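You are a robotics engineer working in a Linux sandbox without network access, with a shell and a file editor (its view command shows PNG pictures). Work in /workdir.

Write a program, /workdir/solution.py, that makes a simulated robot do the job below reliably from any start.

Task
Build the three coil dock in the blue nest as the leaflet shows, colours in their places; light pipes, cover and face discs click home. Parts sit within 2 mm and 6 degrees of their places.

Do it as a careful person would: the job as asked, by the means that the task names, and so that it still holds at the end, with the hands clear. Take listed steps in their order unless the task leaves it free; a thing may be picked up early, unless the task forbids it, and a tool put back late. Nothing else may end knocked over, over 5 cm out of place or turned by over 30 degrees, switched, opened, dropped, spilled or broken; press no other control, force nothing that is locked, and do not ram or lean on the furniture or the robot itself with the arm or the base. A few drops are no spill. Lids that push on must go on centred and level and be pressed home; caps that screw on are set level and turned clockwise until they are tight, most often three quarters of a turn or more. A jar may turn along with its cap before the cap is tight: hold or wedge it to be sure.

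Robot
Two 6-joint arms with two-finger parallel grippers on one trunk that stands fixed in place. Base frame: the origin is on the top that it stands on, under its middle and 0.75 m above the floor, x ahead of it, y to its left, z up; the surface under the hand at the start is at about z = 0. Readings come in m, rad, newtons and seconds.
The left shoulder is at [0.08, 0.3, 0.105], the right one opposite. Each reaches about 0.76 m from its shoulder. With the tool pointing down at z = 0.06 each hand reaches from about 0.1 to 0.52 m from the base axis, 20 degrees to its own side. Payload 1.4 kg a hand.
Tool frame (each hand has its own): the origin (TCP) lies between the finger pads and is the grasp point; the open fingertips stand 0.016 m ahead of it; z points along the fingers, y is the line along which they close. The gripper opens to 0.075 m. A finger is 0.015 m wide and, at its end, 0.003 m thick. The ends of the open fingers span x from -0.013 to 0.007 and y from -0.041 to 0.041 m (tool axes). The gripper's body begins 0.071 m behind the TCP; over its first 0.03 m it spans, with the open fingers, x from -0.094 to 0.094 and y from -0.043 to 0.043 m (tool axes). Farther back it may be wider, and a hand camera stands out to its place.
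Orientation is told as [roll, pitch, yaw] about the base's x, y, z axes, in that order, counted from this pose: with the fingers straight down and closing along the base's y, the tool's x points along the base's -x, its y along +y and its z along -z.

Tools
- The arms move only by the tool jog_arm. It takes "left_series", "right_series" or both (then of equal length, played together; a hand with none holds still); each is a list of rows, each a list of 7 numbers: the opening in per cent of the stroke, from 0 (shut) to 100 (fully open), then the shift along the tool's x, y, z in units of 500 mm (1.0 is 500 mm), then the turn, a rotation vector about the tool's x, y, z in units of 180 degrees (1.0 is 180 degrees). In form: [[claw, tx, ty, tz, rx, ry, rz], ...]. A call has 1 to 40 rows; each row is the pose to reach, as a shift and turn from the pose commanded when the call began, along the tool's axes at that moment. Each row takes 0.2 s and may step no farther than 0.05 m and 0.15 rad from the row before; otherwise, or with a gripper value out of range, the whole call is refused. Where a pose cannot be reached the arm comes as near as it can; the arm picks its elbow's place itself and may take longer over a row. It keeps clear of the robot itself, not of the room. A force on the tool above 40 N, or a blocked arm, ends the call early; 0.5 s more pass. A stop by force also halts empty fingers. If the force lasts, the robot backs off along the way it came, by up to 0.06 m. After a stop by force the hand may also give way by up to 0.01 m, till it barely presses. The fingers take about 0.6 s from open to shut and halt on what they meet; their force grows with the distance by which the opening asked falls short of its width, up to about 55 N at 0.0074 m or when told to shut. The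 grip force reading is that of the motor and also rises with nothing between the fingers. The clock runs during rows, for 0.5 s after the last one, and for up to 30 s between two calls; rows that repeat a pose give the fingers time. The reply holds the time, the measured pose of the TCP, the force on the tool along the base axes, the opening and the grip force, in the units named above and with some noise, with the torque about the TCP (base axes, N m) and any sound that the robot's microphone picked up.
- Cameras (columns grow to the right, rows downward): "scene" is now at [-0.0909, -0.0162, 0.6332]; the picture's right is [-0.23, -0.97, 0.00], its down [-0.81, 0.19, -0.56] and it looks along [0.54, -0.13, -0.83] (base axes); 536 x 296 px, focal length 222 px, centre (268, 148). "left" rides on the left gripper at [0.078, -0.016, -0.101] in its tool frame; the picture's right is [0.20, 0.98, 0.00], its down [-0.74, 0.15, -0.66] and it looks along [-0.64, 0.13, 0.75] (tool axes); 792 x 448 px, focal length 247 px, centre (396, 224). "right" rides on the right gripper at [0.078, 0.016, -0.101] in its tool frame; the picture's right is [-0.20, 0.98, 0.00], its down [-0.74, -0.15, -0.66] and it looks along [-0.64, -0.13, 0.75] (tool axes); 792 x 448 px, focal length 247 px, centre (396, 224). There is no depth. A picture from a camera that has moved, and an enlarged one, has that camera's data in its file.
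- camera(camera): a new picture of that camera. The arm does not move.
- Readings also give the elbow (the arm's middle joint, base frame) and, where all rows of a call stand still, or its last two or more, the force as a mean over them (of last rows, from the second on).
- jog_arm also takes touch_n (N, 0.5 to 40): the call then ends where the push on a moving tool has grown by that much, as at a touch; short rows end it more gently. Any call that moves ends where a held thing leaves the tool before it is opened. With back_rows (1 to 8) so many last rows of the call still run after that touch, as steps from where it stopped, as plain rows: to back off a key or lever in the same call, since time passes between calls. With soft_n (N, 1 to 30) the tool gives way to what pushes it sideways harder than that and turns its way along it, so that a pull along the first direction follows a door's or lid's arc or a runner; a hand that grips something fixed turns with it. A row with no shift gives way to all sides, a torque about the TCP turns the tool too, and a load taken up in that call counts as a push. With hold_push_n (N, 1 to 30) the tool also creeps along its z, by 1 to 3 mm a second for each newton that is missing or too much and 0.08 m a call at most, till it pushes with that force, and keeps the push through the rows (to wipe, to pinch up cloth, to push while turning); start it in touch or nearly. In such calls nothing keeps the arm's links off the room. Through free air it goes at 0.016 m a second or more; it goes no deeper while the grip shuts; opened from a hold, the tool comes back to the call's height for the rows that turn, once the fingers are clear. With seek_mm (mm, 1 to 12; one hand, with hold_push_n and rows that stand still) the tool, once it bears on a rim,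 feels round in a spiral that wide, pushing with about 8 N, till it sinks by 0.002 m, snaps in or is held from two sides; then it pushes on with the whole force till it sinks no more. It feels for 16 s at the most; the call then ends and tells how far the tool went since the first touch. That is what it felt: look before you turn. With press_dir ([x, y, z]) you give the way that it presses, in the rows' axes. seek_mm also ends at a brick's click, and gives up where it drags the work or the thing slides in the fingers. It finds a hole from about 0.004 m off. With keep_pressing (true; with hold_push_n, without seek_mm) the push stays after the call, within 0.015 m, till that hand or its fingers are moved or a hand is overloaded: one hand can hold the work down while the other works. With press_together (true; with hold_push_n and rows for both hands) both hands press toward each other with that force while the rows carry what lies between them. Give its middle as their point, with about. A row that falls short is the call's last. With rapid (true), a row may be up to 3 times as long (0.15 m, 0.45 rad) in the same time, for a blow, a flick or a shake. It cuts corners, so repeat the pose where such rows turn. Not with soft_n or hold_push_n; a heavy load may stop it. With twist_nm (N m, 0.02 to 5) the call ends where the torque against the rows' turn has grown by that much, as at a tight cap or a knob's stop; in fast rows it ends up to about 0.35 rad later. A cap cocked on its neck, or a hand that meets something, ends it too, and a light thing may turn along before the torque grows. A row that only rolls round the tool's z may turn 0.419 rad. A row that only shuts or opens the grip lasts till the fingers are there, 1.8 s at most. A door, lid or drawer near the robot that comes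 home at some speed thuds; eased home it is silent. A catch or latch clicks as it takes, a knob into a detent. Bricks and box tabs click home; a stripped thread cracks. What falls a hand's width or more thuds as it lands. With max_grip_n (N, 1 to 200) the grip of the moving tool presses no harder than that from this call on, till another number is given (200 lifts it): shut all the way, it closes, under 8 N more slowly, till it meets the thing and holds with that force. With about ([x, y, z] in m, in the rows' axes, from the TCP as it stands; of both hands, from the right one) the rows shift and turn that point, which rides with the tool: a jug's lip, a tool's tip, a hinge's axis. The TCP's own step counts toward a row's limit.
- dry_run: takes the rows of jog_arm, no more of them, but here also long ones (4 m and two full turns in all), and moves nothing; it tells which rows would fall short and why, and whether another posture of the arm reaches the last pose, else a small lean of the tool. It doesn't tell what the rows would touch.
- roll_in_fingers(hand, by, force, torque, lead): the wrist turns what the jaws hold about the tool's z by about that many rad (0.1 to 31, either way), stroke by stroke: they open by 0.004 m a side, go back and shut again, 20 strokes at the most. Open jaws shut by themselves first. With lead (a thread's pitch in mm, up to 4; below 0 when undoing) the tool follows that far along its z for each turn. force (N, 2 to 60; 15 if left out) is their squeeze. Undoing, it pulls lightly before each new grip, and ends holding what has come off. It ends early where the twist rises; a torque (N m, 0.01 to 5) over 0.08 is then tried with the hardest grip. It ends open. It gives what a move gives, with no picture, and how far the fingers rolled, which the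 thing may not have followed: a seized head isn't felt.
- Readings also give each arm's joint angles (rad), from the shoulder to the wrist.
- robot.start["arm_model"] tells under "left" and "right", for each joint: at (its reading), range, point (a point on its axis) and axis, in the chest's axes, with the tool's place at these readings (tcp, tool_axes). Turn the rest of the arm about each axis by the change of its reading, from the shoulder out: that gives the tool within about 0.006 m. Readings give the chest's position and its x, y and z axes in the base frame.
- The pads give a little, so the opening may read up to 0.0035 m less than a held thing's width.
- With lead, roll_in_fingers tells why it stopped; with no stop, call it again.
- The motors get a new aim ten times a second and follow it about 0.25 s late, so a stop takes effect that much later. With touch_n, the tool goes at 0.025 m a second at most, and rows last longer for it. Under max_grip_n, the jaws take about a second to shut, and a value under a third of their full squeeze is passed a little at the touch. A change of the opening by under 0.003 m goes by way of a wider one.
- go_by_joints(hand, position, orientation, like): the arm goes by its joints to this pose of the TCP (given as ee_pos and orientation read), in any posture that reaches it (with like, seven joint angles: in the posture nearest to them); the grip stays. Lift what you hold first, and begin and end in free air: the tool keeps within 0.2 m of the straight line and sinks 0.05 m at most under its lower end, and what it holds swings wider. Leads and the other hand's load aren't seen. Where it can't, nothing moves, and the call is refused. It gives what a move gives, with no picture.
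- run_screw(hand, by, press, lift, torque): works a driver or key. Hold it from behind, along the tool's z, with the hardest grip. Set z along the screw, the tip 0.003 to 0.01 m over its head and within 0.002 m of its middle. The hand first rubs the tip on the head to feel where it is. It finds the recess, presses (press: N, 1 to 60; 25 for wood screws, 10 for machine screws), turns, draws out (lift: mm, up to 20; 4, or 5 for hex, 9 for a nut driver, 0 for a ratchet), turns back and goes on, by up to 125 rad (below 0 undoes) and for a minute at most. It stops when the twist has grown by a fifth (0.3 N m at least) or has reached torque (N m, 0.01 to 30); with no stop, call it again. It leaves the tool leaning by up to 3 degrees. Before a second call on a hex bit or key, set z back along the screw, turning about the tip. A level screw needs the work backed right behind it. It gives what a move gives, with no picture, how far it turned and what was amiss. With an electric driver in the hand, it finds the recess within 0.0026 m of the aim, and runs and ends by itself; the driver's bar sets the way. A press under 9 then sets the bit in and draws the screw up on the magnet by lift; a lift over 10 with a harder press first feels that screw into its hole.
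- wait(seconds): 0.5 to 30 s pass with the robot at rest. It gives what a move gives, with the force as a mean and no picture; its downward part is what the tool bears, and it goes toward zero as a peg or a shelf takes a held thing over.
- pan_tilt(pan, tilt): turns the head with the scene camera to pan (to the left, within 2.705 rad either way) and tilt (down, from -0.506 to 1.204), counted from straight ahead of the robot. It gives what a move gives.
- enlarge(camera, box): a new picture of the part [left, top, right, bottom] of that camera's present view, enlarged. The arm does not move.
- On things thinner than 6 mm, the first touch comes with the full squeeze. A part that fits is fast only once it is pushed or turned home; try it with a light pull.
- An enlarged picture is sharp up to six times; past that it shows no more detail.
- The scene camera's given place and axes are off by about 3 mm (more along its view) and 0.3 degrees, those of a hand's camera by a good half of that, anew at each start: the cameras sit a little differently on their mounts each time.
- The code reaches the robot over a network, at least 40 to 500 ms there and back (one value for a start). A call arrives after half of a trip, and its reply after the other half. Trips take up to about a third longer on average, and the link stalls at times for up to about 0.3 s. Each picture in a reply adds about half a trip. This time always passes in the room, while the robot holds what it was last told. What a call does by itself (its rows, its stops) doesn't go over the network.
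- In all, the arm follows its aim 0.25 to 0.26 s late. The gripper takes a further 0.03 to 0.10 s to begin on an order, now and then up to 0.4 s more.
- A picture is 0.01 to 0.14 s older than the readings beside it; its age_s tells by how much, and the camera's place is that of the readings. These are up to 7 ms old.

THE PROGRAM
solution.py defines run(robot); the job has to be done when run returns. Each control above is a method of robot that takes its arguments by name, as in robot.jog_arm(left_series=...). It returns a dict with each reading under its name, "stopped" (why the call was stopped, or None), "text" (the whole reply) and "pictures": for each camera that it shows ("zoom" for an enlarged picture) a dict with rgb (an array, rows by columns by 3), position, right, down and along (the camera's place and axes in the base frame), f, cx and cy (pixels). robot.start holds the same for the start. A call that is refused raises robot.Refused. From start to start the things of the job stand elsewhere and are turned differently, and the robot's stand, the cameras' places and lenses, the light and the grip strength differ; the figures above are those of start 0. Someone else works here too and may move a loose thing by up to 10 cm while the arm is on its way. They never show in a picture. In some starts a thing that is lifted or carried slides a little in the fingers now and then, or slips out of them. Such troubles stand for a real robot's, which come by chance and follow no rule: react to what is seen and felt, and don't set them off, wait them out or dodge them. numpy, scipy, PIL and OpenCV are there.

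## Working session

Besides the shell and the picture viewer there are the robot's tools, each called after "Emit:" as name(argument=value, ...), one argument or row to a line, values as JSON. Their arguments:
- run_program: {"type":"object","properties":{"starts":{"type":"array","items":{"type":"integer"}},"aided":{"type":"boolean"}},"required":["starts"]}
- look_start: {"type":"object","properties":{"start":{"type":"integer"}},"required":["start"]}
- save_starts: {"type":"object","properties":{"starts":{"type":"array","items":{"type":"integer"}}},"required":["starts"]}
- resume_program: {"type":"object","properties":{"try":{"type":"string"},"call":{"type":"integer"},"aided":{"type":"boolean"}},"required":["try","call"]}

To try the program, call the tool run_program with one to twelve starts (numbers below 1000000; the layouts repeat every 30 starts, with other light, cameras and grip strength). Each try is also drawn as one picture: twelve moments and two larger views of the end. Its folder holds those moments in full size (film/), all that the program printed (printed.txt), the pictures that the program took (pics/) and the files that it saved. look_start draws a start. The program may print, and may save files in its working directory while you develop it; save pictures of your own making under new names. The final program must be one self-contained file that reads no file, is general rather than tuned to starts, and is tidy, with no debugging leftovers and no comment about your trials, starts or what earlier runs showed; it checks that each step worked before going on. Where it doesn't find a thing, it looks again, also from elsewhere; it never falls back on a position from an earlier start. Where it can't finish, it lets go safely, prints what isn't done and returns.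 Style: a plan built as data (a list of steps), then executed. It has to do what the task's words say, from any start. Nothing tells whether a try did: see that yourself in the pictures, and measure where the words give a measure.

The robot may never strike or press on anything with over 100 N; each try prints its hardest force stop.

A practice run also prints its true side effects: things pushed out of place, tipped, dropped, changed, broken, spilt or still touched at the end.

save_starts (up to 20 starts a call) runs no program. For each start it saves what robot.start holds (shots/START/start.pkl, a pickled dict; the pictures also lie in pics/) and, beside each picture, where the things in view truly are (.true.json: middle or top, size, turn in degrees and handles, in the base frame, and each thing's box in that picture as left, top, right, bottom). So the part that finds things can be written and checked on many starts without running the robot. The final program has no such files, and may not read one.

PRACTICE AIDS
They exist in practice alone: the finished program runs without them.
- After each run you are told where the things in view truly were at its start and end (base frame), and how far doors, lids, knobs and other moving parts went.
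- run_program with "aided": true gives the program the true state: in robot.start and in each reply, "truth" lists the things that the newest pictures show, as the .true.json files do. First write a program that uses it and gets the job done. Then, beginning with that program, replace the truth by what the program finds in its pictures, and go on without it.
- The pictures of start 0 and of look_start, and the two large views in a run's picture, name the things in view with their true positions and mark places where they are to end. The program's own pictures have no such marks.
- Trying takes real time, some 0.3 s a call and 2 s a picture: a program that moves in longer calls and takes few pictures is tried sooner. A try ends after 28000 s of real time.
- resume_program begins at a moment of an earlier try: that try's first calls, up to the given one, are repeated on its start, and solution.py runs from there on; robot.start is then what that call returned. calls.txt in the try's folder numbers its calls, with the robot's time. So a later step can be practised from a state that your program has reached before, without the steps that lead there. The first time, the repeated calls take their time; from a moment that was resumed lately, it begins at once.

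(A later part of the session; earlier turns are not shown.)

```bash
cd /workdir && cat src/22_chart.py src/25_parts.py src/27_plan.py
```

```text
# ---------------------------------------------------------------- finding things by their colours

class Paint:
    """Ranges of redness, blueness and brightness: logarithms of ratios, evened out by the bench."""
    BENCH = (-2.0, -0.27), (-0.14, 0.04), (-0.9, 0.8)
    BLUE = (-0.9, -0.1), (0.2, 1.0), (-0.8, 1.0)
    GREEN = (-1.4, -0.17), (-0.8, -0.15), (-0.9, 0.7)
    ORANGE = (0.28, 0.8), (-1.2, -0.27), (-0.7, 1.0)
    RED = (0.6, 1.6), (-0.35, 0.15), (-0.7, 0.8)
    YELLOW = (-0.05, 0.33), (-2.0, -0.5), (-0.2, 1.0)
    PINK = (0.14, 0.5), (-0.04, 0.25), (0.1, 1.1)
    WHITE = (-0.25, 0.16), (-0.17, 0.15), (0.33, 2.0)
    SNOW = (-0.25, 0.16), (-0.17, 0.15), (0.65, 2.0)
    GREY = (-0.22, 0.12), (-0.07, 0.2), (0.15, 0.85)
    SLATE = (-0.22, 0.14), (-0.06, 0.2), (-0.9, 0.35)
    GLASS = (-0.58, -0.1), (-0.025, 0.2), (-0.7, 1.1)
    BLACK = (-0.4, 0.25), (-0.2, 0.22), (-4.0, -0.15)


# At least that share of the points (millimetres) has the paint, or else lacks it.
Patch = namedtuple("Patch", "paint least points has", defaults=[True])


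def lacks(paint, least, points):
    return Patch(paint, least, points, False)


class Chart:
    """The bench as seen from one place, redrawn from straight above."""
    CELL = 1.5 * MM
    XS, YS = np.arange(-0.06, 0.8, CELL), np.arange(-0.87, 0.87, CELL)

    def __init__(self, pictures, camera):
        self.eye, self.masks = camera[:3, 3], {}
        colours = np.zeros((len(self.XS), len(self.YS), 3), np.float32)
        self.shown = np.zeros(colours.shape[:2], bool)
        across, along, _, origin = inverse(camera)[:3].T
        local = np.float32(self.XS[:, None, None] * across + origin) + np.float32(self.YS[:, None] * along)
        steep = np.linalg.norm(local, axis=2) < 2.4 * self.eye[2]
        for picture in pictures:
            pixels = picture.project(local)
            inside = picture.inside(pixels, 1) & steep
            colours[inside] = picture.colours(pixels, 0.6)[inside]
            self.shown |= inside
        red, green, blue = np.log(colours + 8).transpose(2, 0, 1)
        brightness = np.log(colours.mean(2) + 8)
        bench = self.shown & (red - green < -0.4) & (np.abs(blue - green + 0.06) < 0.13)
        cast, light = (np.median(tone[bench]) if bench.any() else 0 for tone in (blue - green + 0.06, brightness))
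        self.tones = red - green, blue - green - cast, brightness - light

    @classmethod
    def cells(cls, x, y):
        return tuple(np.rint((place - axis[0]) / cls.CELL).astype(int).clip(0, len(axis) - 1)
                     for place, axis in ((x, cls.XS), (y, cls.YS)))

    @classmethod
    def extent(cls, mask):
        """The least and the greatest x and y of the mask's broad parts."""
        rows, columns = np.nonzero(ndimage.binary_opening(mask, np.ones((15, 15))))
        return np.array([(axis[cells.min()], axis[cells.max()])
                         for axis, cells in ((cls.XS, rows), (cls.YS, columns))]).T

    def mask(self, paint):
        if paint not in self.masks:
            self.masks[paint] = self.shown & np.all([(low < tone) & (tone < high) for tone, (low, high)
                                                     in zip(self.tones, paint)], axis=0)
        return self.masks[paint]

    def shares(self, patch, spots, height):
        """For each spot (x, y, yaw), the share of the patch's points that look as they should."""
        x, y, z = (patch.points.T * MM).astype(np.float32)
        scale = self.eye[2] / (self.eye[2] - height - z)
        found = []
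        for some in np.array_split(spots.astype(np.float32), 1 + len(spots) * len(x) // 100000):
            cos, sin = np.cos(some[:, 2:]), np.sin(some[:, 2:])
            places = some[:, :1] + cos * x - sin * y, some[:, 1:2] + sin * x + cos * y
            cells = self.cells(*(eye + scale * (place - eye) for place, eye in zip(places, self.eye)))
            found.append((self.shown[cells] & (self.mask(patch.paint)[cells] == patch.has)).mean(1))
        return np.concatenate(found)

    def matches(self, patches, spots, height):
        """The spots at which all the patches match, with a score as a fourth column."""
        scores = np.zeros(len(spots))
        for patch in patches:
            shares = self.shares(patch, spots, height)
            good = shares >= patch.least
            spots, scores = spots[good], (scores + shares)[good]
        return np.c_[spots, scores]

    def search(self, patches, period, height):
        """Poses in which the patches match, best first. The first patch is round the middle."""
        size = max(np.abs(patch.points[:, :2]).max() for patch in patches) * MM
        step = np.clip(size / 50, self.CELL, 4 * MM)
        grid = np.stack(np.meshgrid(np.arange(0, 0.72, step), np.arange(-0.8, 0.8, step), 0), -1)
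        middles = self.matches(patches[:1], grid.reshape(-1, 3), height)[:, :3]
        found = np.vstack([self.matches(patches[1:], middles + yaw * UP, height)
                           for yaw in np.arange(0, period or 1e-3, 2 * step / size)])
        spots, scores = found[:, :3], found[:, 3]
        while len(spots):
            best = spots[np.argmax(scores)]
            off = np.c_[spots[:, :2] - best[:2], wrapped(spots[:, 2] - best[2], period or 1)]
            apart = np.hypot(off[:, 0], off[:, 1])
            near = (apart < 0.7 * size) & (np.abs(off[:, 2]) < 1)
            x, y, yaw = best + off[near & (apart < 10 * MM) & (scores > scores.max() - 0.05)].mean(0)
            yield level(x, y, height, yaw)
            spots, scores = spots[~near], scores[~near]


# ---------------------------------------------------------------- drawings of the parts

POSTS, SOCKETS, FAN_PLACE = (-72, 2, 76), (-35, 39, 113), -114
NEST_TOP = 10.2


def leaflet_point(across, up):
    return np.array([0.5 * up, across, 0.866 * up])


def leaflet_shape():
    s = Shape()
    corners = [leaflet_point(*corner) for corner in ((-213, 0), (213, 0), (213, 304), (-213, 304))]
    for k in range(4):
        s.line(corners[k - 1], corners[k], corners[k - 2] - corners[k - 1], BRIGHT, 10)
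    s.hull(corners + [(200, -213, 0), (200, 213, 0)])
    return s


def nest_shape():
    s = Shape()
    s.frame(-155, 155, -44.8, 44.8, 10, BLUE, pitch=5)
    s.box(-155, 155, -44.8, 44.8, 0, 10)
    s.frame(-154.1, -142.9, -28, 28, 11.1, ORANGE)
    for a in (-1, 1):
        ridges = [(*sorted((a * 136.9, a * 141.4)), -20, 20)]
        for b in (-1, 1):
            s.ring(a * 147, b * 37, 11.5, 3.8, BRIGHT, 16)
            ridges.append((*sorted((a * 78, a * 122)), *sorted((b * 30.7, b * 35.3))))
        for ridge in ridges:
            s.frame(*ridge, 14.1, pitch=5)
            s.box(*ridge, 10, 14.1)
    return s


def floor_shape():
    s = Shape()
    s.frame(-135, 135, -29.3, 29.3, 2.4, DARK, pitch=5, shows=INSIDE)
    s.frame(-135, 135, -29.2, 29.2, 0.1, DARK, pitch=5, shows=OUTSIDE)
    s.box(-135, 135, -29.2, 29.2, 0, 2.4)
    s.frame(-129.7, 129.7, -24.8, 24.8, 8.2, pitch=8)
    s.box(-129.7, 129.7, -24.8, 24.8, 2, 8.2)
    s.frame(-129.2, -106, -22, 22, 11.6, ORANGE)
    s.box(-129.2, -106, -22, 22, 2, 11.6)
    for x in (-100, *SOCKETS):
        s.frame(x - 1.8, x + 1.8, -19.7, 19.7, 11.7, pitch=4)
        s.box(x - 1.8, x + 1.8, -19.7, 19.7, 2, 11.7)
    for x in POSTS:
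        s.ring(x, 0, 11.6, 7.8)
        s.drum(x, 0, 7.8, 2, 11.6)
        s.shaft(x, 0, 3.8, 11.6, 30.4)
        s.ring(x, 0, 30.4, 3.8, count=16)
        s.ring(x, 0, 32, 2.3, count=12)
    return s


def board_shape():
    s = Shape()
    s.frame(-130, 130, -24.3, 24.3, 1.6, GREEN, pitch=5)
    s.box(-130, 130, -24.3, 24.3, 0, 1.6)
    for x in POSTS:
        s.ring(x, 0, 1.6, 4.5, -GREEN, 16)
    for x in SOCKETS:
        s.ring(x, 0, 7.7, 7.2, shows=INSIDE)
        s.ring(x, 0, 7.7, 5.15, count=16)
        s.ring(x, 0, 1.6, 7.2, -GREEN)
        s.drum(x, 0, 7.2, 1.6, 7.7)
        for a in (-1, 1):
            s.frame(x + a * 6.5 - 3, x + a * 6.5 + 3, -a * 17 - 3, -a * 17 + 3, 2.4, -GREEN, 2)
    for half, tint in ((15.7, BRIGHT), (13.2, DARK)):
        s.frame(FAN_PLACE - half, FAN_PLACE + half, -half, half, 5, tint, corner=2)
    s.box(FAN_PLACE - 15.7, FAN_PLACE + 15.7, -15.7, 15.7, 1.6, 5)
    return s


def fan_shape():
    s = Shape()
    s.frame(-12.8, 12.8, -12.8, 12.8, 12.7, DARK, 1.5, 2, INSIDE)
    s.frame(-12.6, 12.6, -12.6, 12.6, 0.3, DARK, 1.5, 2, OUTSIDE)
    s.frame(-11, 11, -11, 11, 13, ANY, 2, 2, OUTSIDE)
    s.ring(0, 0, 12.5, 4.5, ORANGE, 32)
    s.box(-12.6, 12.6, -12.6, 12.6, 0.3, 12.5)
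    return s


def pipe_shape():
    s = Shape()
    s.shaft(0, 0, 4.95, 0.7, 21.9, PALE, 14)
    s.ring(0, 0, 0.7, 4.95, PALE, 36)
    s.ring(0, 0, 21.9, 4.95, count=36)
    s.ring(0, 0, 24.1, 3.3, count=20)
    return s


def sink_shape():
    s = Shape()
    s.ring(0, 0, 10, 4.35, count=36)
    s.drum(0, 0, 11, 0, 10)
    for k in range(20):
        spin = turn_z(k * np.pi / 10)
        for a in (-1, 1):
            s.line(spin @ (12, a * 1.2, 10), spin @ (16.6, a * 0.75, 10), spin @ (0, -a, 0), PALE, 1.6)
        s.line(spin @ (17, -0.4, 10), spin @ (17, 0.4, 10), spin @ (-1, 0, 0), PALE)
    return s


def disc_shape(radius, bottom, top, tint=ANY, bore=0.0):
    s = Shape()
    s.ring(0, 0, top, radius, tint, 56, INSIDE)
    s.ring(0, 0, bottom, radius, tint, 56, OUTSIDE)
    s.drum(0, 0, radius, bottom, top, bore)
    if bore:
        s.ring(0, 0, top, bore, count=20, shows=OUTSIDE)
    return s


def coil_shape(radius):
    s = disc_shape(radius, 0.1, 4, bore=4.35)
    s.ring(0, 0, 4, radius - 3.1, count=40)
    s.ring(0, 0, 4, 8.1)
    return s


def cover_shape():
    s = Shape()
    s.frame(-135, 135, -29, 29, 33, BRIGHT, pitch=5)
    s.frame(-135, 135, -29, 29, 0, BRIGHT, pitch=5)
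    holes = [(x, 22.7) for x in POSTS] + [(x, 6) for x in SOCKETS]
    s.box(-135, 135, -29, 29, 30, 33, holes)
    for a in (-1, 1):
        s.box(*sorted((a * 131, a * 135)), -29, 29, 0, 31)
        s.box(-135, 135, *sorted((a * 25, a * 29)), 0, 31)
    for x, radius in holes:
        s.ring(x, 0, 33, radius, DARK, 8 + int(1.4 * radius))
    for y in range(-15, 16, 5):
        s.frame(-126, -102, y - 1.1, y + 1.1, 33, DARK, pitch=6)
    return s


def face_shape():
    return disc_shape(26, 6, 11)


def finger_outline(half):
    """The edges of both fingers as their own camera sees them, half open by so many millimetres."""
    s = Shape()
    for a in (-1, 1):
        s.line((-7, a * half, 11.7), (-12.1, a * half, 6.9), (0, 0, -1), DARK, 1.2)
        s.line((-13.6, a * half, 5.4), (-36.2, a * half, -27), (1, 0, 0), DARK, 2)
        s.line((6, a * (half + 3), 11), (6, a * (half + 7.4), -13.4), (0, -a, 0), DARK, 1.5)
        s.line((6, a * (half + 7.4), -13.4), (6, a * (half + 21.8), -48), (0, -a, 0), DARK, 2)
    return s


def finger_solids(half):
    s = Shape()
    s.box(-94, 12, -60, 60, -100, -66)
    for a in (-1, 1):
        tip = [(7, 14, 3.2), (-6, 14, 3.2), (-13, 7, 4)]
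        waist = [(7, -13.4, 7.6), (-27, -13.4, 7.6)]
        root = [(8, -66, 29), (-64, -66, 29)]
        for corners in (tip + waist, waist + root):
            s.hull([(x, a * (half + y), z) for x, z, thick in corners for y in (0, thick)])
    return s


# ---------------------------------------------------------------- the parts and the plan

@dataclass(frozen=True)
class Grip:
    """Where the fingers take a part (millimetres), and by what steps they may turn round it.

    A flat part on the bench is taken with the fingertips pushed down on the bench.
    """
    width: float
    tips: float
    top: float
    x: float = 0.0
    period: float = 0.0
    push: float = 0.0


@dataclass(frozen=True, eq=False)
class Kind:
    """A sort of thing: half its length and width, and its height, in millimetres.

    Period is the turn that maps it onto itself, zero for round parts. It may lie on a rack of the
    height shelf. Its guides begin at the height entry above its place; it is let go at drop.
    A part that clicks home has spots (along x) on which it may be pressed.
    """
    name: str
    shape: Shape
    looks: tuple
    size: tuple
    period: float = 0.0
    grips: tuple = ()
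    entry: float = 0.0
    drop: float = 0.0
    shelf: float = 0.0
    spots: tuple = ()
    squeeze: float = 20.0


def circles(z, *radii):
    return np.vstack([circle(radius, z, 10) for radius in radii])


def border(length, width, z):
    return np.vstack([lattice(np.linspace(-length, length, 9), (-width, width), [z]),
                      lattice((-length, length), np.linspace(-width, width, 7), [z])])


def coil(colour, paint, radius):
    looks = (Patch(paint, 0.5, circles(4, 6.2)), Patch(Paint.ORANGE, 0.6, circles(4, radius / 2 + 2.5)),
             Patch(paint, 0.3, circles(4, radius - 1.5)))
    grips = Grip(2 * radius, -1.5, 4), Grip(2 * radius, 0.3, 4, push=3)
    return Kind(colour + " coil", coil_shape(radius), looks, (radius, radius, 4), 0, grips,
                entry=6.3, drop=2, shelf=15)


def face(colour, paint):
    looks = (Patch(paint, 1, circle(2, 11, 3)), Patch(paint, 0.95, circles(11, 4, 7, 12, 22)),
             lacks(paint, 0.7, circles(8, 33)))
    return Kind(colour + " face disc", face_shape(), looks, (26, 26, 11), 0, (Grip(52, 6.3, 11),),
                entry=6, spots=(0,))


WHOLE = 2 * np.pi
LEAFLET = Kind("leaflet", leaflet_shape(), (
    Patch(Paint.WHITE, 0.6, np.array([leaflet_point(y, 8) for y in range(-20, 21, 10)])),
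    lacks(Paint.WHITE, 0.6, lattice([-12], range(-200, 201, 50), [0])),
    Patch(Paint.WHITE, 0.7, np.array([leaflet_point(*p) for p in lattice(range(-208, 209, 52), (8, 50, 100))])),
    lacks(Paint.WHITE, 0.6, np.array([leaflet_point(*p) for p in lattice((-226, 226), (10, 40, 70, 100))]))),
    (200, 213, 263), WHOLE)
NEST = Kind("nest", nest_shape(), (
    Patch(Paint.BLUE, 0.1, circles(10, 40)),
    Patch(Paint.BLUE, 0.5, border(134, 40, 10)),
    lacks(Paint.BLUE, 0.8, border(162, 52, 8)),
    Patch(Paint.BLUE, 0.6, lattice([148], range(-25, 26, 10), [10]))),
    (155, 45, 14), WHOLE)
FLOOR = Kind("floor", floor_shape(), (
    Patch(Paint.SLATE, 0.5, circles(8, 15)),
    Patch(Paint.ORANGE, 0.5, lattice((-123, -112), (-15, 0, 15), [11.6])),
    Patch(Paint.SLATE, 0.6, lattice((-90, -55, -15, 20, 58, 95, 125), (-19, 19), [8])),
    lacks(Paint.SLATE, 0.4, border(143, 37, 3))),
    (135, 29, 32), WHOLE, (Grip(7.8, 16, 30, x=2),), entry=4, shelf=7, squeeze=40)
BOARD = Kind("board", board_shape(), (
    Patch(Paint.GREEN, 0.6, circles(1.6, 14)),
    Patch(Paint.BLACK, 0.3, np.vstack([circle(6, 7.7, 4, x) for x in SOCKETS])),
    Patch(Paint.GREEN, 0.55, border(122, 18, 1.6)),
    lacks(Paint.GREEN, 0.8, border(137, 31, 1.6)),
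    Patch(Paint.WHITE, 0, border(14.5, 14.5, 5) + (FAN_PLACE, 0, 0))),
    (130, 24.5, 8), WHOLE, (Grip(49, -5, 1.6, period=np.pi),), entry=20, shelf=14)
FAN = Kind("fan", fan_shape(), (
    Patch(Paint.ORANGE, 0.7, circle(1.5, 12.5, 4)),
    Patch(Paint.BLACK, 0.7, border(10, 10, 13)),
    lacks(Paint.BLACK, 0.25, border(16, 16, 8))),
    (13, 13, 13), WHOLE / 4, (Grip(26, 6.5, 13, period=WHOLE / 4),), entry=4.5)
PIPE = Kind("light pipe", pipe_shape(), (
    Patch(Paint.WHITE, 0.75, circle(1.7, 24, 4)),
    Patch(Paint.GLASS, 0.6, lattice([0], [0], range(4, 15, 2))),
    lacks(Paint.WHITE, 0.5, circles(24, 8.5)),
    Patch(Paint.BENCH, 0.25, circles(24, 10, 14))),
    (5, 5, 24), 0, (Grip(10, 10, 22),), entry=6.1, spots=(0,), squeeze=35)
SINK = Kind("heat sink", sink_shape(), (
    Patch(Paint.WHITE, 0.8, circles(10, 8)),
    lacks(Paint.WHITE, 0.5, circle(1, 10, 4)),
    lacks(Paint.WHITE, 0.6, circles(8, 23))),
    (17, 17, 10), 0, (Grip(34, 3, 10),), entry=18.3)
FERRITE = Kind("ferrite", disc_shape(21.9, 0.2, 1.8, bore=4.35), (
    Patch(Paint.BLACK, 0.9, circles(2, 10)),
    Patch(Paint.BLACK, 0.9, circles(2, 18)),
    lacks(Paint.BLACK, 0.7, circles(2, 26))),
    (22, 22, 2), 0, (Grip(44, -4, 2), Grip(44, 0.3, 2, push=3)), entry=8.3, shelf=15.3)
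COVER = Kind("cover", cover_shape(), (
    Patch(Paint.WHITE, 0.4, circles(33, 26)),
    lacks(Paint.WHITE, 0.8, lattice(POSTS, (-10, 10), [33])),
    Patch(Paint.WHITE, 0.8, lattice((-97, -35, 39, 105, 125), (-22, -14, 14, 22), [33])),
    lacks(Paint.SNOW, 0, lattice((-120, -114, -108), range(-15, 16, 5), [33])),
    lacks(Paint.WHITE, 0.3, border(142, 36, 33))),
    (135, 29, 33), WHOLE, (Grip(58, 16, 33, period=np.pi),), entry=11, spots=(-114, 127), squeeze=35)
COILS = coil("blue", Paint.BLUE, 21.4), coil("yellow", Paint.YELLOW, 18), coil("red", Paint.RED, 14.35)
FACES = face("black", Paint.BLACK), face("grey", Paint.GREY), face("pink", Paint.PINK)

# A step puts a part x along the dock from its middle, and z above the nest's plate (millimetres).
Step = namedtuple("Step", "kind x z")
PLAN = [
    Step(FLOOR, 0, 0),
    Step(BOARD, 0, 12.1),
    Step(FAN, FAN_PLACE, 13.7),
    *(Step(PIPE, x, 13.7) for x in SOCKETS),
    *(Step(SINK, x, 13.7) for x in POSTS),
    *(Step(FERRITE, x, 23.7) for x in POSTS),
    *(Step(kind, x, 25.7) for kind, x in zip(COILS, POSTS)),
    Step(COVER, 0, 3),
    *(Step(kind, x, 30) for kind, x in zip(FACES, POSTS)),
]
```

```bash
cd /workdir && cat src/30_arm.py src/40_belief.py src/50_robot.py
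```

```text
# ---------------------------------------------------------------- the arms' kinematics

HANDS = ("left", "right")
SIDE = {"left": 1, "right": -1}
TOOL_DOWN = np.diag([-1.0, 1.0, -1.0])
UPPER_ARM, FOREARM, FOREARM_BEND, WRIST = 0.264, 0.2522, 0.2402, 0.074
WRIST_TO_TOOL = np.array([0.044, 0.0, 0.1664])
JOINT_LOW = np.array([-2.583, -1.535, 0.035, -1.535, 0.035, -2.059])
JOINT_HIGH = np.array([3.019, 2.059, 3.054, 1.535, 3.106, 2.059])


def column(hand):
    return np.array([0.06, 0.3 * SIDE[hand], 0.105])


def linkage(hand, q):
    """The tool's pose, and each joint's axis and a point on it."""
    side = SIDE[hand]
    forearm = FOREARM * np.array([-np.sin(FOREARM_BEND), 0, np.cos(FOREARM_BEND)])
    chain = [(column(hand), (0, 0, -side), q[0]), ((0.02, 0, 0), (0, 1, 0), q[1]),
             ((0, 0, UPPER_ARM), (0, 1, 0), q[2]), (forearm, (0, 1, 0), q[3] - np.pi),
             ((0, 0, -WRIST), (side, 0, 0), q[4] - np.pi / 2), ((0, 0, 0), (0, 0, side), q[5])]
    frame, axes, points = np.eye(4), [], []
    for offset, axis, angle in chain:
        frame = frame @ pose(turn(angle * np.array(axis, float)), offset)
        axes.append(frame[:3, :3] @ axis)
        points.append(frame[:3, 3])
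    return frame @ pose(TOOL_DOWN) @ pose(None, WRIST_TO_TOOL), np.array(axes), np.array(points)


def forward(hand, q):
    return linkage(hand, q)[0]


def joints_for(hand, tool):
    """Joint angles for a tool pose, elbow up; None if the arm is too short."""
    side, rotation = SIDE[hand], tool[:3, :3]
    wrist = tool[:3, 3] - rotation @ WRIST_TO_TOOL - column(hand)
    bearing = np.arctan2(wrist[1], wrist[0])
    local = turn_z(-bearing) @ rotation
    swing, pitch = np.arcsin(local[1, 2]), np.arctan2(-local[0, 2], -local[2, 2])
    roll = yaw_of((turn_y(pitch) @ turn_x(swing) @ TOOL_DOWN).T @ local)
    out = np.hypot(wrist[0], wrist[1]) - 0.02 + WRIST * np.sin(pitch)
    rise = wrist[2] + WRIST * np.cos(pitch)
    cosine = (out ** 2 + rise ** 2 - UPPER_ARM ** 2 - FOREARM ** 2) / (2 * UPPER_ARM * FOREARM)
    if abs(cosine) > 1:
        return None
    bend = np.arccos(cosine)
    shoulder = np.arctan2(out, rise) - np.arctan2(FOREARM * np.sin(bend), UPPER_ARM + FOREARM * cosine)
    elbow = bend + FOREARM_BEND
    return np.array([-side * bearing, shoulder, elbow, pitch + np.pi - shoulder - elbow,
                     np.pi / 2 + side * swing, -side * roll])


def read_pose(reply, hand):
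    rotation = Rotation.from_euler("xyz", reply[hand + "_orientation"]).as_matrix()
    return pose(rotation @ TOOL_DOWN, reply[hand + "_ee_pos"])



# ---------------------------------------------------------------- what is known, and how well

class Belief:
    """A Kalman filter over the errors of the arms, of the head and of the things' poses.

    Terms are (item, matrix) pairs: the sum of each item's error times its matrix.
    """

    def __init__(self):
        self.slots, self.spread = {}, np.zeros((0, 0))

    def matrix(self, terms, rows=6):
        out = np.zeros((rows, len(self.spread)))
        for item, matrix in terms:
            out[:, self.slots[item]] += matrix
        return out

    def spread_of(self, terms):
        matrix = self.matrix(terms)
        return matrix @ self.spread @ matrix.T

    def renew(self, item, spread, terms=()):
        """From now on the item's error is the terms, and a fresh error of that spread."""
        if item not in self.slots:
            self.slots[item] = slice(len(self.spread), len(self.spread) + len(spread))
            self.spread = np.pad(self.spread, (0, len(spread)))
        slot, matrix = self.slots[item], self.matrix(terms, len(spread))
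        shared = matrix @ self.spread
        self.spread[slot], self.spread[:, slot] = shared, shared.T
        self.spread[slot, slot] = shared @ matrix.T + spread

    def forget(self, item):
        gone = np.arange(len(self.spread))[self.slots.pop(item)]
        self.spread = np.delete(np.delete(self.spread, gone, 0), gone, 1)
        for other, slot in self.slots.items():
            if slot.start > gone[0]:
                self.slots[other] = slice(slot.start - len(gone), slot.stop - len(gone))

    def loosen(self, item, spread):
        self.renew(item, spread, [(item, np.eye(len(spread)))])

    def learn(self, terms, spread, fit):
        """Takes in a fit of what the terms stand for, made with that spread as its prior."""
        gain = np.linalg.solve(spread, self.matrix(terms) @ self.spread).T
        left = np.linalg.inv(np.linalg.inv(spread) + fit.information)
        self.spread -= gain @ (spread - left) @ gain.T
        self.spread = (self.spread + self.spread.T) / 2
        step = gain @ fit.step
        for item, slot in self.slots.items():
            item.correct(step[slot])


class Thing:
    """Something on the bench. While an arm holds it, its pose is in that tool's frame."""

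    def __init__(self, kind, where):
        self.kind, self.shape, self.pose, self.holder = kind, kind.shape, where, None

    @property
    def place(self):
        return self.holder.tool @ self.pose if self.holder else self.pose

    def correct(self, step):
        self.pose = moved(self.pose, step)


def twin(where, near, period):
    """The pose that looks like where, given the period, and is turned most like near."""
    off = yaw_of(inverse(where) @ near)
    return where @ level(0, 0, 0, off - wrapped(off, period) if period else off)


# ---------------------------------------------------------------- the robot

STROKE = 0.075
JOINT_STIFFNESS = np.array([190.0, 260.0, 215.0, 20.0, 20.0, 10.0])
JOINT_FRICTION = np.array([4.0, 3.5, 5.0, 6.5, 4.0, 6.0]) * 1e-3
JOINT_ERROR = np.array([17.0, 17.0, 17.0, 28.0, 33.0, 35.0]) * 1e-3
POSTURE_ERROR = np.array([3.0, 3.5, 3.0, 3.5, 3.5, 3.5]) * 1e-3
SHOULDER_SAG, COLUMN_PLAY = 0.014, 0.002


class Link:
    """Calls the robot, keeps its newest readings, and counts the parts that it has heard click home."""

    def __init__(self, robot):
        self.robot, self.reading, self.calls, self.clicks = robot, robot.start, 0, 0

    def call(self, control, **arguments):
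        try:
            reply = getattr(self.robot, control)(**arguments)
        except self.robot.Refused as refusal:
            raise Trouble(f"{control} was refused: {refusal}") from refusal
        self.calls += 1
        if "left_ee_pos" in reply:
            self.reading = reply
        for line in reply["text"].splitlines():
            if line.startswith("heard"):
                self.clicks += line.count("snap") - line.count("pop")
        return reply


class Eye:
    """A camera. Its pose is known up to errors that the belief estimates."""

    def __init__(self, link, name):
        self.link, self.name = link, name
        self.lens = Picture(link.reading["pictures"][name])

    def enlarge(self, middle, zoom):
        half = self.lens.size / zoom / 2
        middle = np.clip(middle, half, self.lens.size - half)
        box = np.rint(np.r_[middle - half, middle + half]).astype(int).tolist()
        return Picture(self.link.call("enlarge", camera=self.name, box=box)["pictures"]["zoom"])

    def picture(self, points=None):
        """The whole view, or the sharpest picture that shows the points."""
        if points is not None:
            pixels = np.clip(self.lens.project(apply(inverse(self.camera), points)), 0, self.lens.size)
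            zoom = min(6.0, *(self.lens.size / (np.ptp(pixels, axis=0) + 4)))
            if zoom > 1.1:
                return self.enlarge((pixels.min(0) + pixels.max(0)) / 2, zoom)
        return Picture(self.link.call("camera", camera=self.name)["pictures"][self.name])

    def tiles(self, points):
        """Enlarged pictures that together show all the points in view."""
        zoom = int(np.ceil(650 / self.lens.f))
        pixels = self.lens.project(apply(inverse(self.camera), points))
        cells = np.unique((pixels[self.lens.inside(pixels)] * zoom / self.lens.size).astype(int), axis=0)
        return [self.enlarge((cell + 0.5) * self.lens.size / zoom, 0.95 * zoom) for cell in cells]


class Head(Eye):
    def __init__(self, link, belief):
        super().__init__(link, "scene")
        self.belief, self.error, self.told = belief, np.eye(4), self.lens.pose
        belief.renew(self, spread_of(0.4 * DEG, 0.4 * DEG, 4 * MM, 6 * MM))

    @property
    def camera(self):
        return self.told @ self.error

    def correct(self, step):
        self.error = moved(self.error, step)

    def pull(self, place):
        return -carry_steps(inverse(self.camera) @ place)

    def turn_to(self, pan, tilt):
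        self.link.call("pan_tilt", pan=float(pan), tilt=float(tilt))
        self.told = self.picture().pose
        self.belief.loosen(self, spread_of(0.1 * DEG, 0.1 * DEG, 0.5 * MM, 0.5 * MM))


class Arm(Eye):
    """An arm and its hand's camera. Poses and joint angles are the true ones, as far as known."""

    def __init__(self, link, belief, hand):
        super().__init__(link, hand)
        self.belief, self.held, self.grip = belief, None, None
        self.calibrated = self.oriented = False
        self.aim, self.aim_known = read_pose(link.reading, hand), False
        self.mount = inverse(self.aim) @ self.lens.pose
        self.opening = STROKE
        self.errors, self.play = np.zeros((2, 6)), 0.0
        self.errors[0, 1] = SHOULDER_SAG
        self.friction, self.bias = JOINT_FRICTION.copy(), np.zeros(6)
        belief.renew(self, np.diag(np.r_[JOINT_ERROR, POSTURE_ERROR] ** 2))

    def read(self, what):
        return self.link.reading[f"{self.name}_{what}"]

    @property
    def motors(self):
        angles = joints_for(self.name, read_pose(self.link.reading, self.name))
        return np.delete(self.read("joint angles"), 2) if angles is None else angles

    @property
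    def offsets(self):
        return self.errors.sum(0) + np.r_[self.play, np.zeros(5)]

    @property
    def joints(self):
        return self.motors + self.offsets

    @property
    def tool(self):
        return forward(self.name, self.joints)

    @property
    def camera(self):
        return self.tool @ self.mount

    def correct(self, step):
        self.errors += step.reshape(2, 6)

    def pull(self, place):
        """How the errors of this arm change the pose in which it sees something at that place."""
        _, axes, points = linkage(self.name, self.joints)
        back = place[:3, :3].T
        return -np.tile(np.vstack([back @ axes.T, back @ np.cross(axes, place[:3, 3] - points).T]), 2)

    def calibrate(self):
        """Finds how the camera sits on the hand from the outline of the open fingers."""
        self.set_opening(STROKE)
        guess = inverse(self.mount)
        carry = carry_steps(guess)
        spread = carry @ spread_of(0.17 * DEG, 0.17 * DEG, 1.7 * MM, 1.7 * MM) @ carry.T
        outline = finger_outline(self.read("gripper_width") / 2 / MM)
        fit = Fitter([self.enlarge(self.lens.centre, 2.2)], outline).refine(guess, spread, 2 * MM)
        if fit.support > 0.7:
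            self.mount, self.calibrated = inverse(fit.pose), True
        return self.calibrated

    def send(self, aims, **options):
        """Commands poses in the frame of the readings, one row each."""
        for first in range(0, len(aims), 40):
            steps = [step_between(self.aim, aim) for aim in aims[first:first + 40]]
            rows = [[100 * self.opening / STROKE, *(step[3:] / 0.5), *(step[:3] / np.pi)]
                    for step in steps]
            reply = self.link.call("jog_arm", **{self.name + "_series": np.array(rows).tolist()},
                                   **options)
            self.aim = aims[first + len(rows) - 1]
            if reply["stopped"] or "out of reach" in reply["text"]:
                self.aim, self.aim_known = read_pose(reply, self.name), False
                break
        return reply

    def set_opening(self, opening, **options):
        self.opening = min(opening, STROKE)
        return self.send([self.aim] * 2, **options)

    def closed_on(self, grip):
        return abs(self.read("gripper_width") / MM - 0.975 * grip.width + 0.5) < 1.7 + 0.025 * grip.width

    def renew_aim(self):
        """After a stop the commanded pose is unknown; in free air it can be set afresh."""
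        if not self.aim_known:
            angles = Rotation.from_matrix(self.aim[:3, :3] @ TOOL_DOWN).as_euler("xyz")
            self.link.call("go_by_joints", hand=self.name, position=self.aim[:3, 3].tolist(),
                           orientation=angles.tolist())
            self.aim_known = True

    def follow(self, path, push=0.0, free=True, **options):
        """Moves through joint angles, a row each, leading each joint by its friction.

        The last rows build up a push (newtons, downward) at the tool's point.
        """
        before, motors = self.joints, self.motors
        path = np.array(path)
        ways, aims, play = np.zeros(6), [], self.play
        for here, there in zip([before, *path], path):
            ways = np.where(np.abs(there - here) > 1e-4, np.sign(there - here), ways)
            ways[np.abs(there - before) < 4e-4] = 0
            play = -ways[0] * COLUMN_PLAY if ways[0] else play
            lead = self.bias + ways * self.friction
            aims.append(there - self.errors.sum(0) - np.r_[play, np.zeros(5)] + lead)
        tool, axes, points = linkage(self.name, path[-1])
        bend = -push * np.cross(axes, tool[:3, 3] - points)[:, 2] / JOINT_STIFFNESS
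        aims += [aims[-1] + share * bend for share in ((0.4, 0.8, 1, 1, 1) if push else (0,))]
        reply = self.send([forward(self.name, np.clip(aim, JOINT_LOW, JOINT_HIGH)) for aim in aims],
                          **options)
        turned = self.motors - motors
        self.play = np.clip(self.play - turned[0], -COLUMN_PLAY, COLUMN_PLAY)
        if ways[0] and abs(turned[0]) > 4 * COLUMN_PLAY:
            self.play = play
        self.drift(turned)
        if reply["stopped"]:
            raise Trouble(f"the {self.name} arm was stopped: {reply['stopped']}")
        if free and self.aim_known:
            miss = np.where((ways != 0) & (turned * ways > 1e-3), aims[-1] - self.motors - lead, 0)
            self.bias += 0.2 * miss
            self.friction = np.clip(self.friction + 0.2 * ways * miss, 0.5 * JOINT_FRICTION,
                                    3 * JOINT_FRICTION)
        return reply

    def drift(self, turned):
        """The errors that go with the posture fade as the arm moves, and new ones come."""
        keep = np.exp(-np.linalg.norm(turned[1:]) / 0.6)
        fresh = POSTURE_ERROR ** 2 * (1 - keep ** 2) + 0.3e-3 ** 2
        fresh[0] += min(abs(turned[0]), 0.7 * COLUMN_PLAY) ** 2
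        self.errors[1] *= keep
        self.belief.renew(self, np.diag(np.r_[np.zeros(6), fresh]),
                          [(self, np.diag(np.repeat([1, keep], 6)))])

    def line(self, goal, pace=8 * MM, **options):
        """Takes the tool straight to a pose, at so much a row, slowing toward the end."""
        start = self.tool
        step = step_between(start, goal)
        rows = 1 + int(1.4 * max(np.linalg.norm(step[3:]) / pace, np.linalg.norm(step[:3]) / 0.06))
        shares = np.sin(np.pi / 2 * np.arange(1, rows + 2) / (rows + 1))
        path = [joints_for(self.name, moved(start, share * step)) for share in shares]
        if any(joints is None for joints in path):
            raise Trouble("a straight move is out of reach")
        return self.follow(path, **options)

    def travel(self, corners):
        """Goes through free air by way of joint angles, speeding up and slowing down gently."""
        corners = np.array([self.joints, *corners])
        lengths = np.abs(np.diff(corners, axis=0)) / (0.05, 0.05, 0.06, 0.08, 0.08, 0.1)
        along = np.r_[0, np.cumsum(np.linalg.norm(lengths, axis=1) + 1e-6)]
        rows = 3 + int(1.3 * along[-1])
        times = np.arange(1, rows + 1) / rows
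        spots = along[-1] * (times - 0.3 * np.sin(WHOLE * times) / WHOLE)
        self.renew_aim()
        self.follow(np.array([np.interp(spots, along, angles) for angles in corners.T]).T)
        if not self.aim_known:
            raise Trouble(f"the {self.name} arm fell short on its way")

    def rise(self, height):
        """Lifts the tool straight up, as far toward that height as the arm can."""
        for share in (1, 0.7, 0.4):
            goal = shifted(self.tool, share * height * UP)
            joints = joints_for(self.name, goal)
            if joints is not None and (JOINT_LOW < joints).all() and (joints < JOINT_HIGH).all():
                self.line(goal, 5 * MM)
                return
```

```bash
cd /workdir && cat src/60_room.py
```

```text
# ---------------------------------------------------------------- keeping clear of things

SPARE, CLUTTER = 5 * MM, 28 * MM
PITCHES = np.radians([0, 8, -8, 15, -15, 22, -22, 28, 34, -30, 40, -38, 45, -45])
PARKED = np.array([0.0, -0.7, 1.55, 0.6, np.pi / 2, 1.4])
PAD = np.array([(x, 0, z) for x in np.linspace(-10.5, 5, 32) for z in np.linspace(-6, 16.5, 46)])
FINGER_BALLS = np.array([(x, y, z, radius) for z, y, radius, xs in (
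    (14.8, 1.5, 1.7, (-9, -5, -1, 3.5)), (10, 2, 2.4, (-10, -5.5, -1, 4)), (3, 2.5, 3.5, (-13, -5, 3)),
    (-6, 3, 4.5, (-19, -9, 2)), (-16, 4.5, 6, (-24, -12, 1)), (-30, 7.5, 9, (-32, -17, -2)),
    (-50, 12, 14, (-42, -24, -6))) for x in xs])
BODY_BALLS = np.array([(x, y, -88, 24) for x in (-72, -44, -14) for y in (-34, 0, 34)]
                      + [(-44, 0, -125, 36), (-44, 0, -166, 40), (15, 0, -122, 14), (45, 0, -112, 18)])

# The robot keeps these balls of its hand, whatever the opening, out of rods (ends, radius) of its body.
GUARDED = np.array([(x, side * y, z, radius) for side in (-1, 1) for x, y, z, radius in (
    (6, 42, -1, -1), (-20, 39, -9, 4), (-2, 52, -53, 9), (-48, 31, -60, 30), (-85, 53, -64, 7),
    (-69, 22, -102, 29), (-44, 21, -118, 38), (82, 20, -144, 16))]) * MM
GUARDS = np.array([(60, -372, 37, 60, -228, 37, 50), (60, 228, 37, 60, 372, 37, 50),
                   (3, 0, 0, 3, 0, 35, 57), (35, 0, 20, -75, 0, 300, 30)]) * MM

Carry = namedtuple("Carry", "cost thing arm grip grasp source target")


def above(frame, height):
    return frame @ level(0, 0, height)


def hover_of(thing, grip):
    """How far above its grasp the hand first stops to look at a part."""
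    return (thing.kind.size[2] - grip.tips + 22) * MM


def grasp_pose(grip, yaw, pitch):
    """The tool's pose in a part's frame, leaning about the line along which the fingers close."""
    rotation = turn_y(-pitch) @ TOOL_DOWN
    pad = PAD @ rotation.T
    rise = grip.tips - pad[:, 2].min()
    touching = (pad[:, 2] + rise <= grip.top) & (pad[:, 2] + rise >= 0)
    return level(grip.x * MM, 0, 0, yaw) @ pose(rotation, np.r_[-pad[touching, 0].mean(), 0, rise] * MM)


def hand_balls(arm, opening):
    """Balls (x, y, z, radius) that fill the hand, in the tool's frame: the fingers come first."""
    finger = FINGER_BALLS * MM + (0, opening / 2, 0, 0)
    return np.vstack([finger, finger * (1, -1, 1, 1), BODY_BALLS * MM, np.r_[arm.mount[:3, 3], 18 * MM]])


def part_balls(kind, where):
    """Points on the underside and the top of a part."""
    length, width, height = np.array(kind.size) * MM
    xs, ys = np.linspace(-length, length, 3 + int(length / 0.012)), np.linspace(-width, width, 3)
    points = [(x, y, z) for x in xs for y in ys for z in (0, height)]
    return np.c_[apply(where, points), np.zeros(len(points))]


def placed_balls(where, balls):
    return np.c_[apply(where, balls[:, :3]), balls[:, 3]]


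def arm_balls(hand, joints):
    """The tool's pose, and balls that fill the upper arm (the first five), forearm and wrist."""
    tool, axes, points = linkage(hand, joints)
    shares = np.linspace(0, 1, 5)[:, None]
    middles = np.vstack([points[1] + shares * (points[2] - points[1]),
                         points[2] + shares[1:] * (points[3] - points[2]),
                         points[4] + 0.045 * SIDE[hand] * axes[4]])
    return tool, np.c_[middles, [0.042] * 4 + [0.06] + [0.045] * 4 + [0.04]]


def ball_gap(a, b):
    return (np.linalg.norm(a[:, None, :3] - b[:, :3], axis=2) - a[:, 3:] - b[:, 3]).min()


def guard_gap(arm, joints):
    """How far the hand is from where the robot would refuse to take it, for fear of meeting itself."""
    tool, _, points = linkage(arm.name, joints - arm.errors[0])
    rods = np.vstack([GUARDS, np.r_[points[1], points[2], 54 * MM]])
    offsets, spans = apply(tool, GUARDED[:, :3])[:, None] - rods[:, :3], rods[:, 3:6] - rods[:, :3]
    shares = ((offsets * spans).sum(2) / (spans ** 2).sum(1)).clip(0, 1)
    return (np.linalg.norm(offsets - shares[..., None] * spans, axis=2) - rods[:, 6] - GUARDED[:, 3:]).min()


def robot_stand():
    s = Shape()
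    s.drum(0, 0, 60, 0, 40)
    s.drum(0, 0, 25, 0, 700)
    for y in (-300, 300):
        s.drum(60, y, 42, 0, 90)
        s.box(15, 95, y - 102, y + 102, 0, 5)
    return s


class Room:
    """Plans grasps and ways that keep an arm, and what it holds, clear of everything else."""

    def __init__(self, arms, things):
        self.arms, self.things = arms, things
        self.fixtures, self.spurned = [(robot_stand(), np.eye(4))], []

    def fence(self, low, high):
        """Keeps the arms over the bench: there may be walls beside it and machines behind it."""
        s, (_, right), (far, left) = Shape(), low / MM, high / MM
        s.box(far - 20, 2000, -2000, 2000, 0, 2000)
        s.box(-2000, 2000, -2000, right - 70, 0, 2000)
        s.box(-2000, 2000, left + 70, 2000, 0, 2000)
        self.fixtures[1:] = [(s, np.eye(4))]

    def gaps(self, balls, ignore=(), ground=0.0):
        """How far each ball stays from the ground and from all that is known to lie on the bench."""
        gap = balls[:, 2] - ground
        lying = [(t.shape, t.pose) for t in self.things if not t.holder and t not in ignore]
        for shape, where in self.fixtures + lying:
            local = apply(inverse(where), balls[:, :3])
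            outside = np.maximum(shape.bounds[0] - local, local - shape.bounds[1]).max(1)
            near = outside < balls[:, 3] + 0.04
            if near.any():
                gap[near] = np.minimum(gap[near], shape.distances(local[near]))
        return gap - balls[:, 3]

    def body_gap(self, arm, path, carried, ignore=(), ground=0.0):
        """The least gap of the arm's links and of balls that its tool carries, along a path."""
        least, moving = np.inf, []
        for joints in path:
            tool, links = arm_balls(arm.name, joints)
            balls = placed_balls(tool, carried)
            least = min(least, ball_gap(balls, links[:5]), guard_gap(arm, joints))
            moving += [balls, links[3:]]
        moving = np.vstack(moving)
        for other in self.arms:
            if other is not arm:
                least = min(least, ball_gap(moving, arm_balls(other.name, PARKED)[1]))
        return min(least, self.gaps(moving, ignore, ground).min())

    @staticmethod
    def reach(arm, tool, margin=0.04):
        """Joint angles for a tool pose, if it is well within reach."""
        joints = joints_for(arm.name, tool)
        if joints is None or joints[2] < FOREARM_BEND + 8 * margin:
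            return None
        if np.linalg.norm(apply(tool, -WRIST_TO_TOOL)[:2] - column(arm.name)[:2]) < 0.05:
            return None
        motors = joints - arm.errors[0]
        return joints if (np.minimum(motors - JOINT_LOW, JOINT_HIGH - motors) > margin).all() else None

    def raised(self, arm, joints, height, outward):
        """The arm with its tool so much higher and farther out, leaning outward if it must. Or None."""
        tool, axes, _ = linkage(arm.name, joints)
        position = tool[:3, 3] + height * UP + outward * np.cross(axes[1], UP)
        for lean in np.arange(0, 0.9, 0.05):
            if (found := self.reach(arm, pose(turn(-lean * axes[1]) @ tool[:3, :3], position), 0.02)) is not None:
                return found
        return None

    def way(self, arm, goal):
        """Corners of a way to the goal's joint angles: up, over, and down. None if there is no way."""
        start, carried = arm.joints, hand_balls(arm, arm.opening)
        if arm.held:
            carried = np.vstack([hand_balls(arm, arm.read("gripper_width")),
                                 part_balls(arm.held.kind, arm.held.pose)])

        def gap(a, b, ground=CLUTTER):
            count = 2 + int(np.abs(b - a).max() / 0.04)
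            return self.body_gap(arm, np.linspace(a, b, count), carried, ground=ground)

        def lifts(joints):
            """Higher and higher postures near these joint angles that come no nearer to anything."""
            found, least = [joints], min(gap(joints, joints, 0) - 2 * MM, 10 * MM)
            for height in (0.02, 0.04, 0.07, 0.11):
                higher = (self.raised(arm, joints, height, slant * height) for slant in (0, 0.5, 1, 2, -0.5))
                found.append(next((up for up in higher if up is not None and gap(joints, up, 0) > least), found[-1]))
            return found

        ups, downs, random = lifts(start), lifts(goal), np.random.default_rng(0)
        for margin in (15 * MM, 7 * MM, 2 * MM):
            starts = [i for i, up in enumerate(ups) if gap(up, up) > margin]
            ends = [j for j, down in enumerate(downs) if gap(down, down) > margin]
            pairs = sorted(itertools.product(starts, ends), key=sum)
            for i, j in pairs:
                if gap(ups[i], downs[j]) > margin:
                    return [ups[i], downs[j], goal]
            for trial in range(150 if pairs else 0):
                i, j = pairs[random.integers(len(pairs))]
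                legs = [ups[i], *self.detour(arm, ups[i], downs[j], random, 0.3 + trial / 100), downs[j]]
                if all(leg is not None for leg in legs) and all(gap(a, b) > margin for a, b in zip(legs, legs[1:])):
                    return legs + [goal]
        return None

    def detour(self, arm, start, goal, random, boldness):
        """Two postures between start and goal, higher up, and mostly drawn in toward the arm's column."""
        outward, rise = random.uniform(-0.2, 0.08) * boldness, random.uniform(0, 0.1) * boldness
        for share in np.sort(random.uniform(-0.2, 1.2, 2).clip(0, 1)):
            joints = start + share * (goal - start)
            joints[5] = start[5] + random.uniform(-0.3, 1.3) * (goal[5] - start[5])
            yield self.raised(arm, joints, rise, outward)

    def lookout(self, arm, point):
        """A tool pose from which the hand's camera sees a point well, or None."""
        options = []
        for yaw, pitch, distance, aside in itertools.product(np.arange(0, WHOLE, 15 * DEG), np.arange(-0.4, 0.7, 0.2),
                                                             (0.27, 0.33, 0.4), (0, -0.6, 0.6)):
            tool = pose(turn_z(yaw) @ turn_y(-pitch) @ TOOL_DOWN)
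            ray = np.array([aside, -0.37, 1])
            tool[:3, 3] = point - apply(tool @ arm.mount, distance * ray / np.linalg.norm(ray))
            if (joints := self.reach(arm, tool, 0.08)) is not None:
                options.append((abs(pitch) + 4 * distance + abs(aside) + 0.4 * abs(joints[5]), joints))
        for _, joints in sorted(options, key=lambda option: option[0]):
            tool, links = arm_balls(arm.name, joints)
            if (not Balls(links[:9]).hides(point[None], apply(tool, arm.mount[:3, 3]))[0]
                    and self.body_gap(arm, [joints], hand_balls(arm, STROKE)) > 0.025):
                return tool
        return None

    def stance_cost(self, arm, thing, frame, grip, grasp, rise):
        """How awkward it is to have the hand at a part in that frame, and up to rise above it.

        A stance that was spurned, since something went wrong in it, costs more.
        """
        tools = [above(frame, height) @ grasp for height in (0, rise / 3, rise)]
        path = [self.reach(arm, tool) for tool in tools]
        if any(joints is None for joints in path):
            return np.inf
        fingers, body = np.split(hand_balls(arm, grip.width * MM + 2 * SPARE), [2 * len(FINGER_BALLS)])
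        finger_gap = self.gaps(np.vstack([placed_balls(tool, fingers) for tool in tools]), [thing]).min()
        body_gap = min(self.body_gap(arm, path, body, [thing]),
                       (thing.shape.distances(apply(grasp, body[:, :3])) - body[:, 3]).min())
        if finger_gap < -0.5 * MM or body_gap < 4 * MM:
            return np.inf
        slack = np.minimum(path - JOINT_LOW, JOINT_HIGH - path).min()
        stretch = min(path[0][2], path[-1][2]) - FOREARM_BEND
        return (2 * np.exp(-finger_gap / (2 * MM)) + 2 * np.exp(-body_gap / (10 * MM))
                + 0.5 * np.exp(-slack / 0.08) + 3 * np.exp(-stretch / 0.3) + 0.05 * abs(path[0][5])
                + sum(np.abs(step_between(tools[0], tool) / (0.5, 0.5, 0.5, 0.03, 0.02, 0.07)).max() < 1
                      for tool in self.spurned))

    def carry(self, thing, source, target, rise):
        """The handiest way for one arm to take a part from one frame to another, or None."""
        best = None
        for pitch, grip, arm in itertools.product(PITCHES, thing.kind.grips, self.arms):
            base = grip.push + 2.5 * (pitch / 0.5) ** 2
            if best and base >= best.cost:
                continue
            yaws = np.arange(0, WHOLE - 0.01, grip.period or 15 * DEG)
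            grasps = [grasp_pose(grip, yaw, pitch) for yaw in yaws]
            takes = [self.stance_cost(arm, thing, source, grip, g, hover_of(thing, grip)) for g in grasps]
            if min(takes) == np.inf:
                continue
            puts = [self.stance_cost(arm, thing, target, grip, g, rise) for g in grasps]
            for i, j in itertools.product(range(len(yaws)), repeat=2):
                cost, period = base + takes[i] + puts[j], thing.kind.period
                alike = not period or abs(wrapped(yaws[j] - yaws[i], period)) < 0.01
                if alike and cost < (best.cost if best else np.inf):
                    best = Carry(cost, thing, arm, grip, grasps[i], source,
                                 target @ level(0, 0, 0, yaws[j] - yaws[i]))
        return best
```

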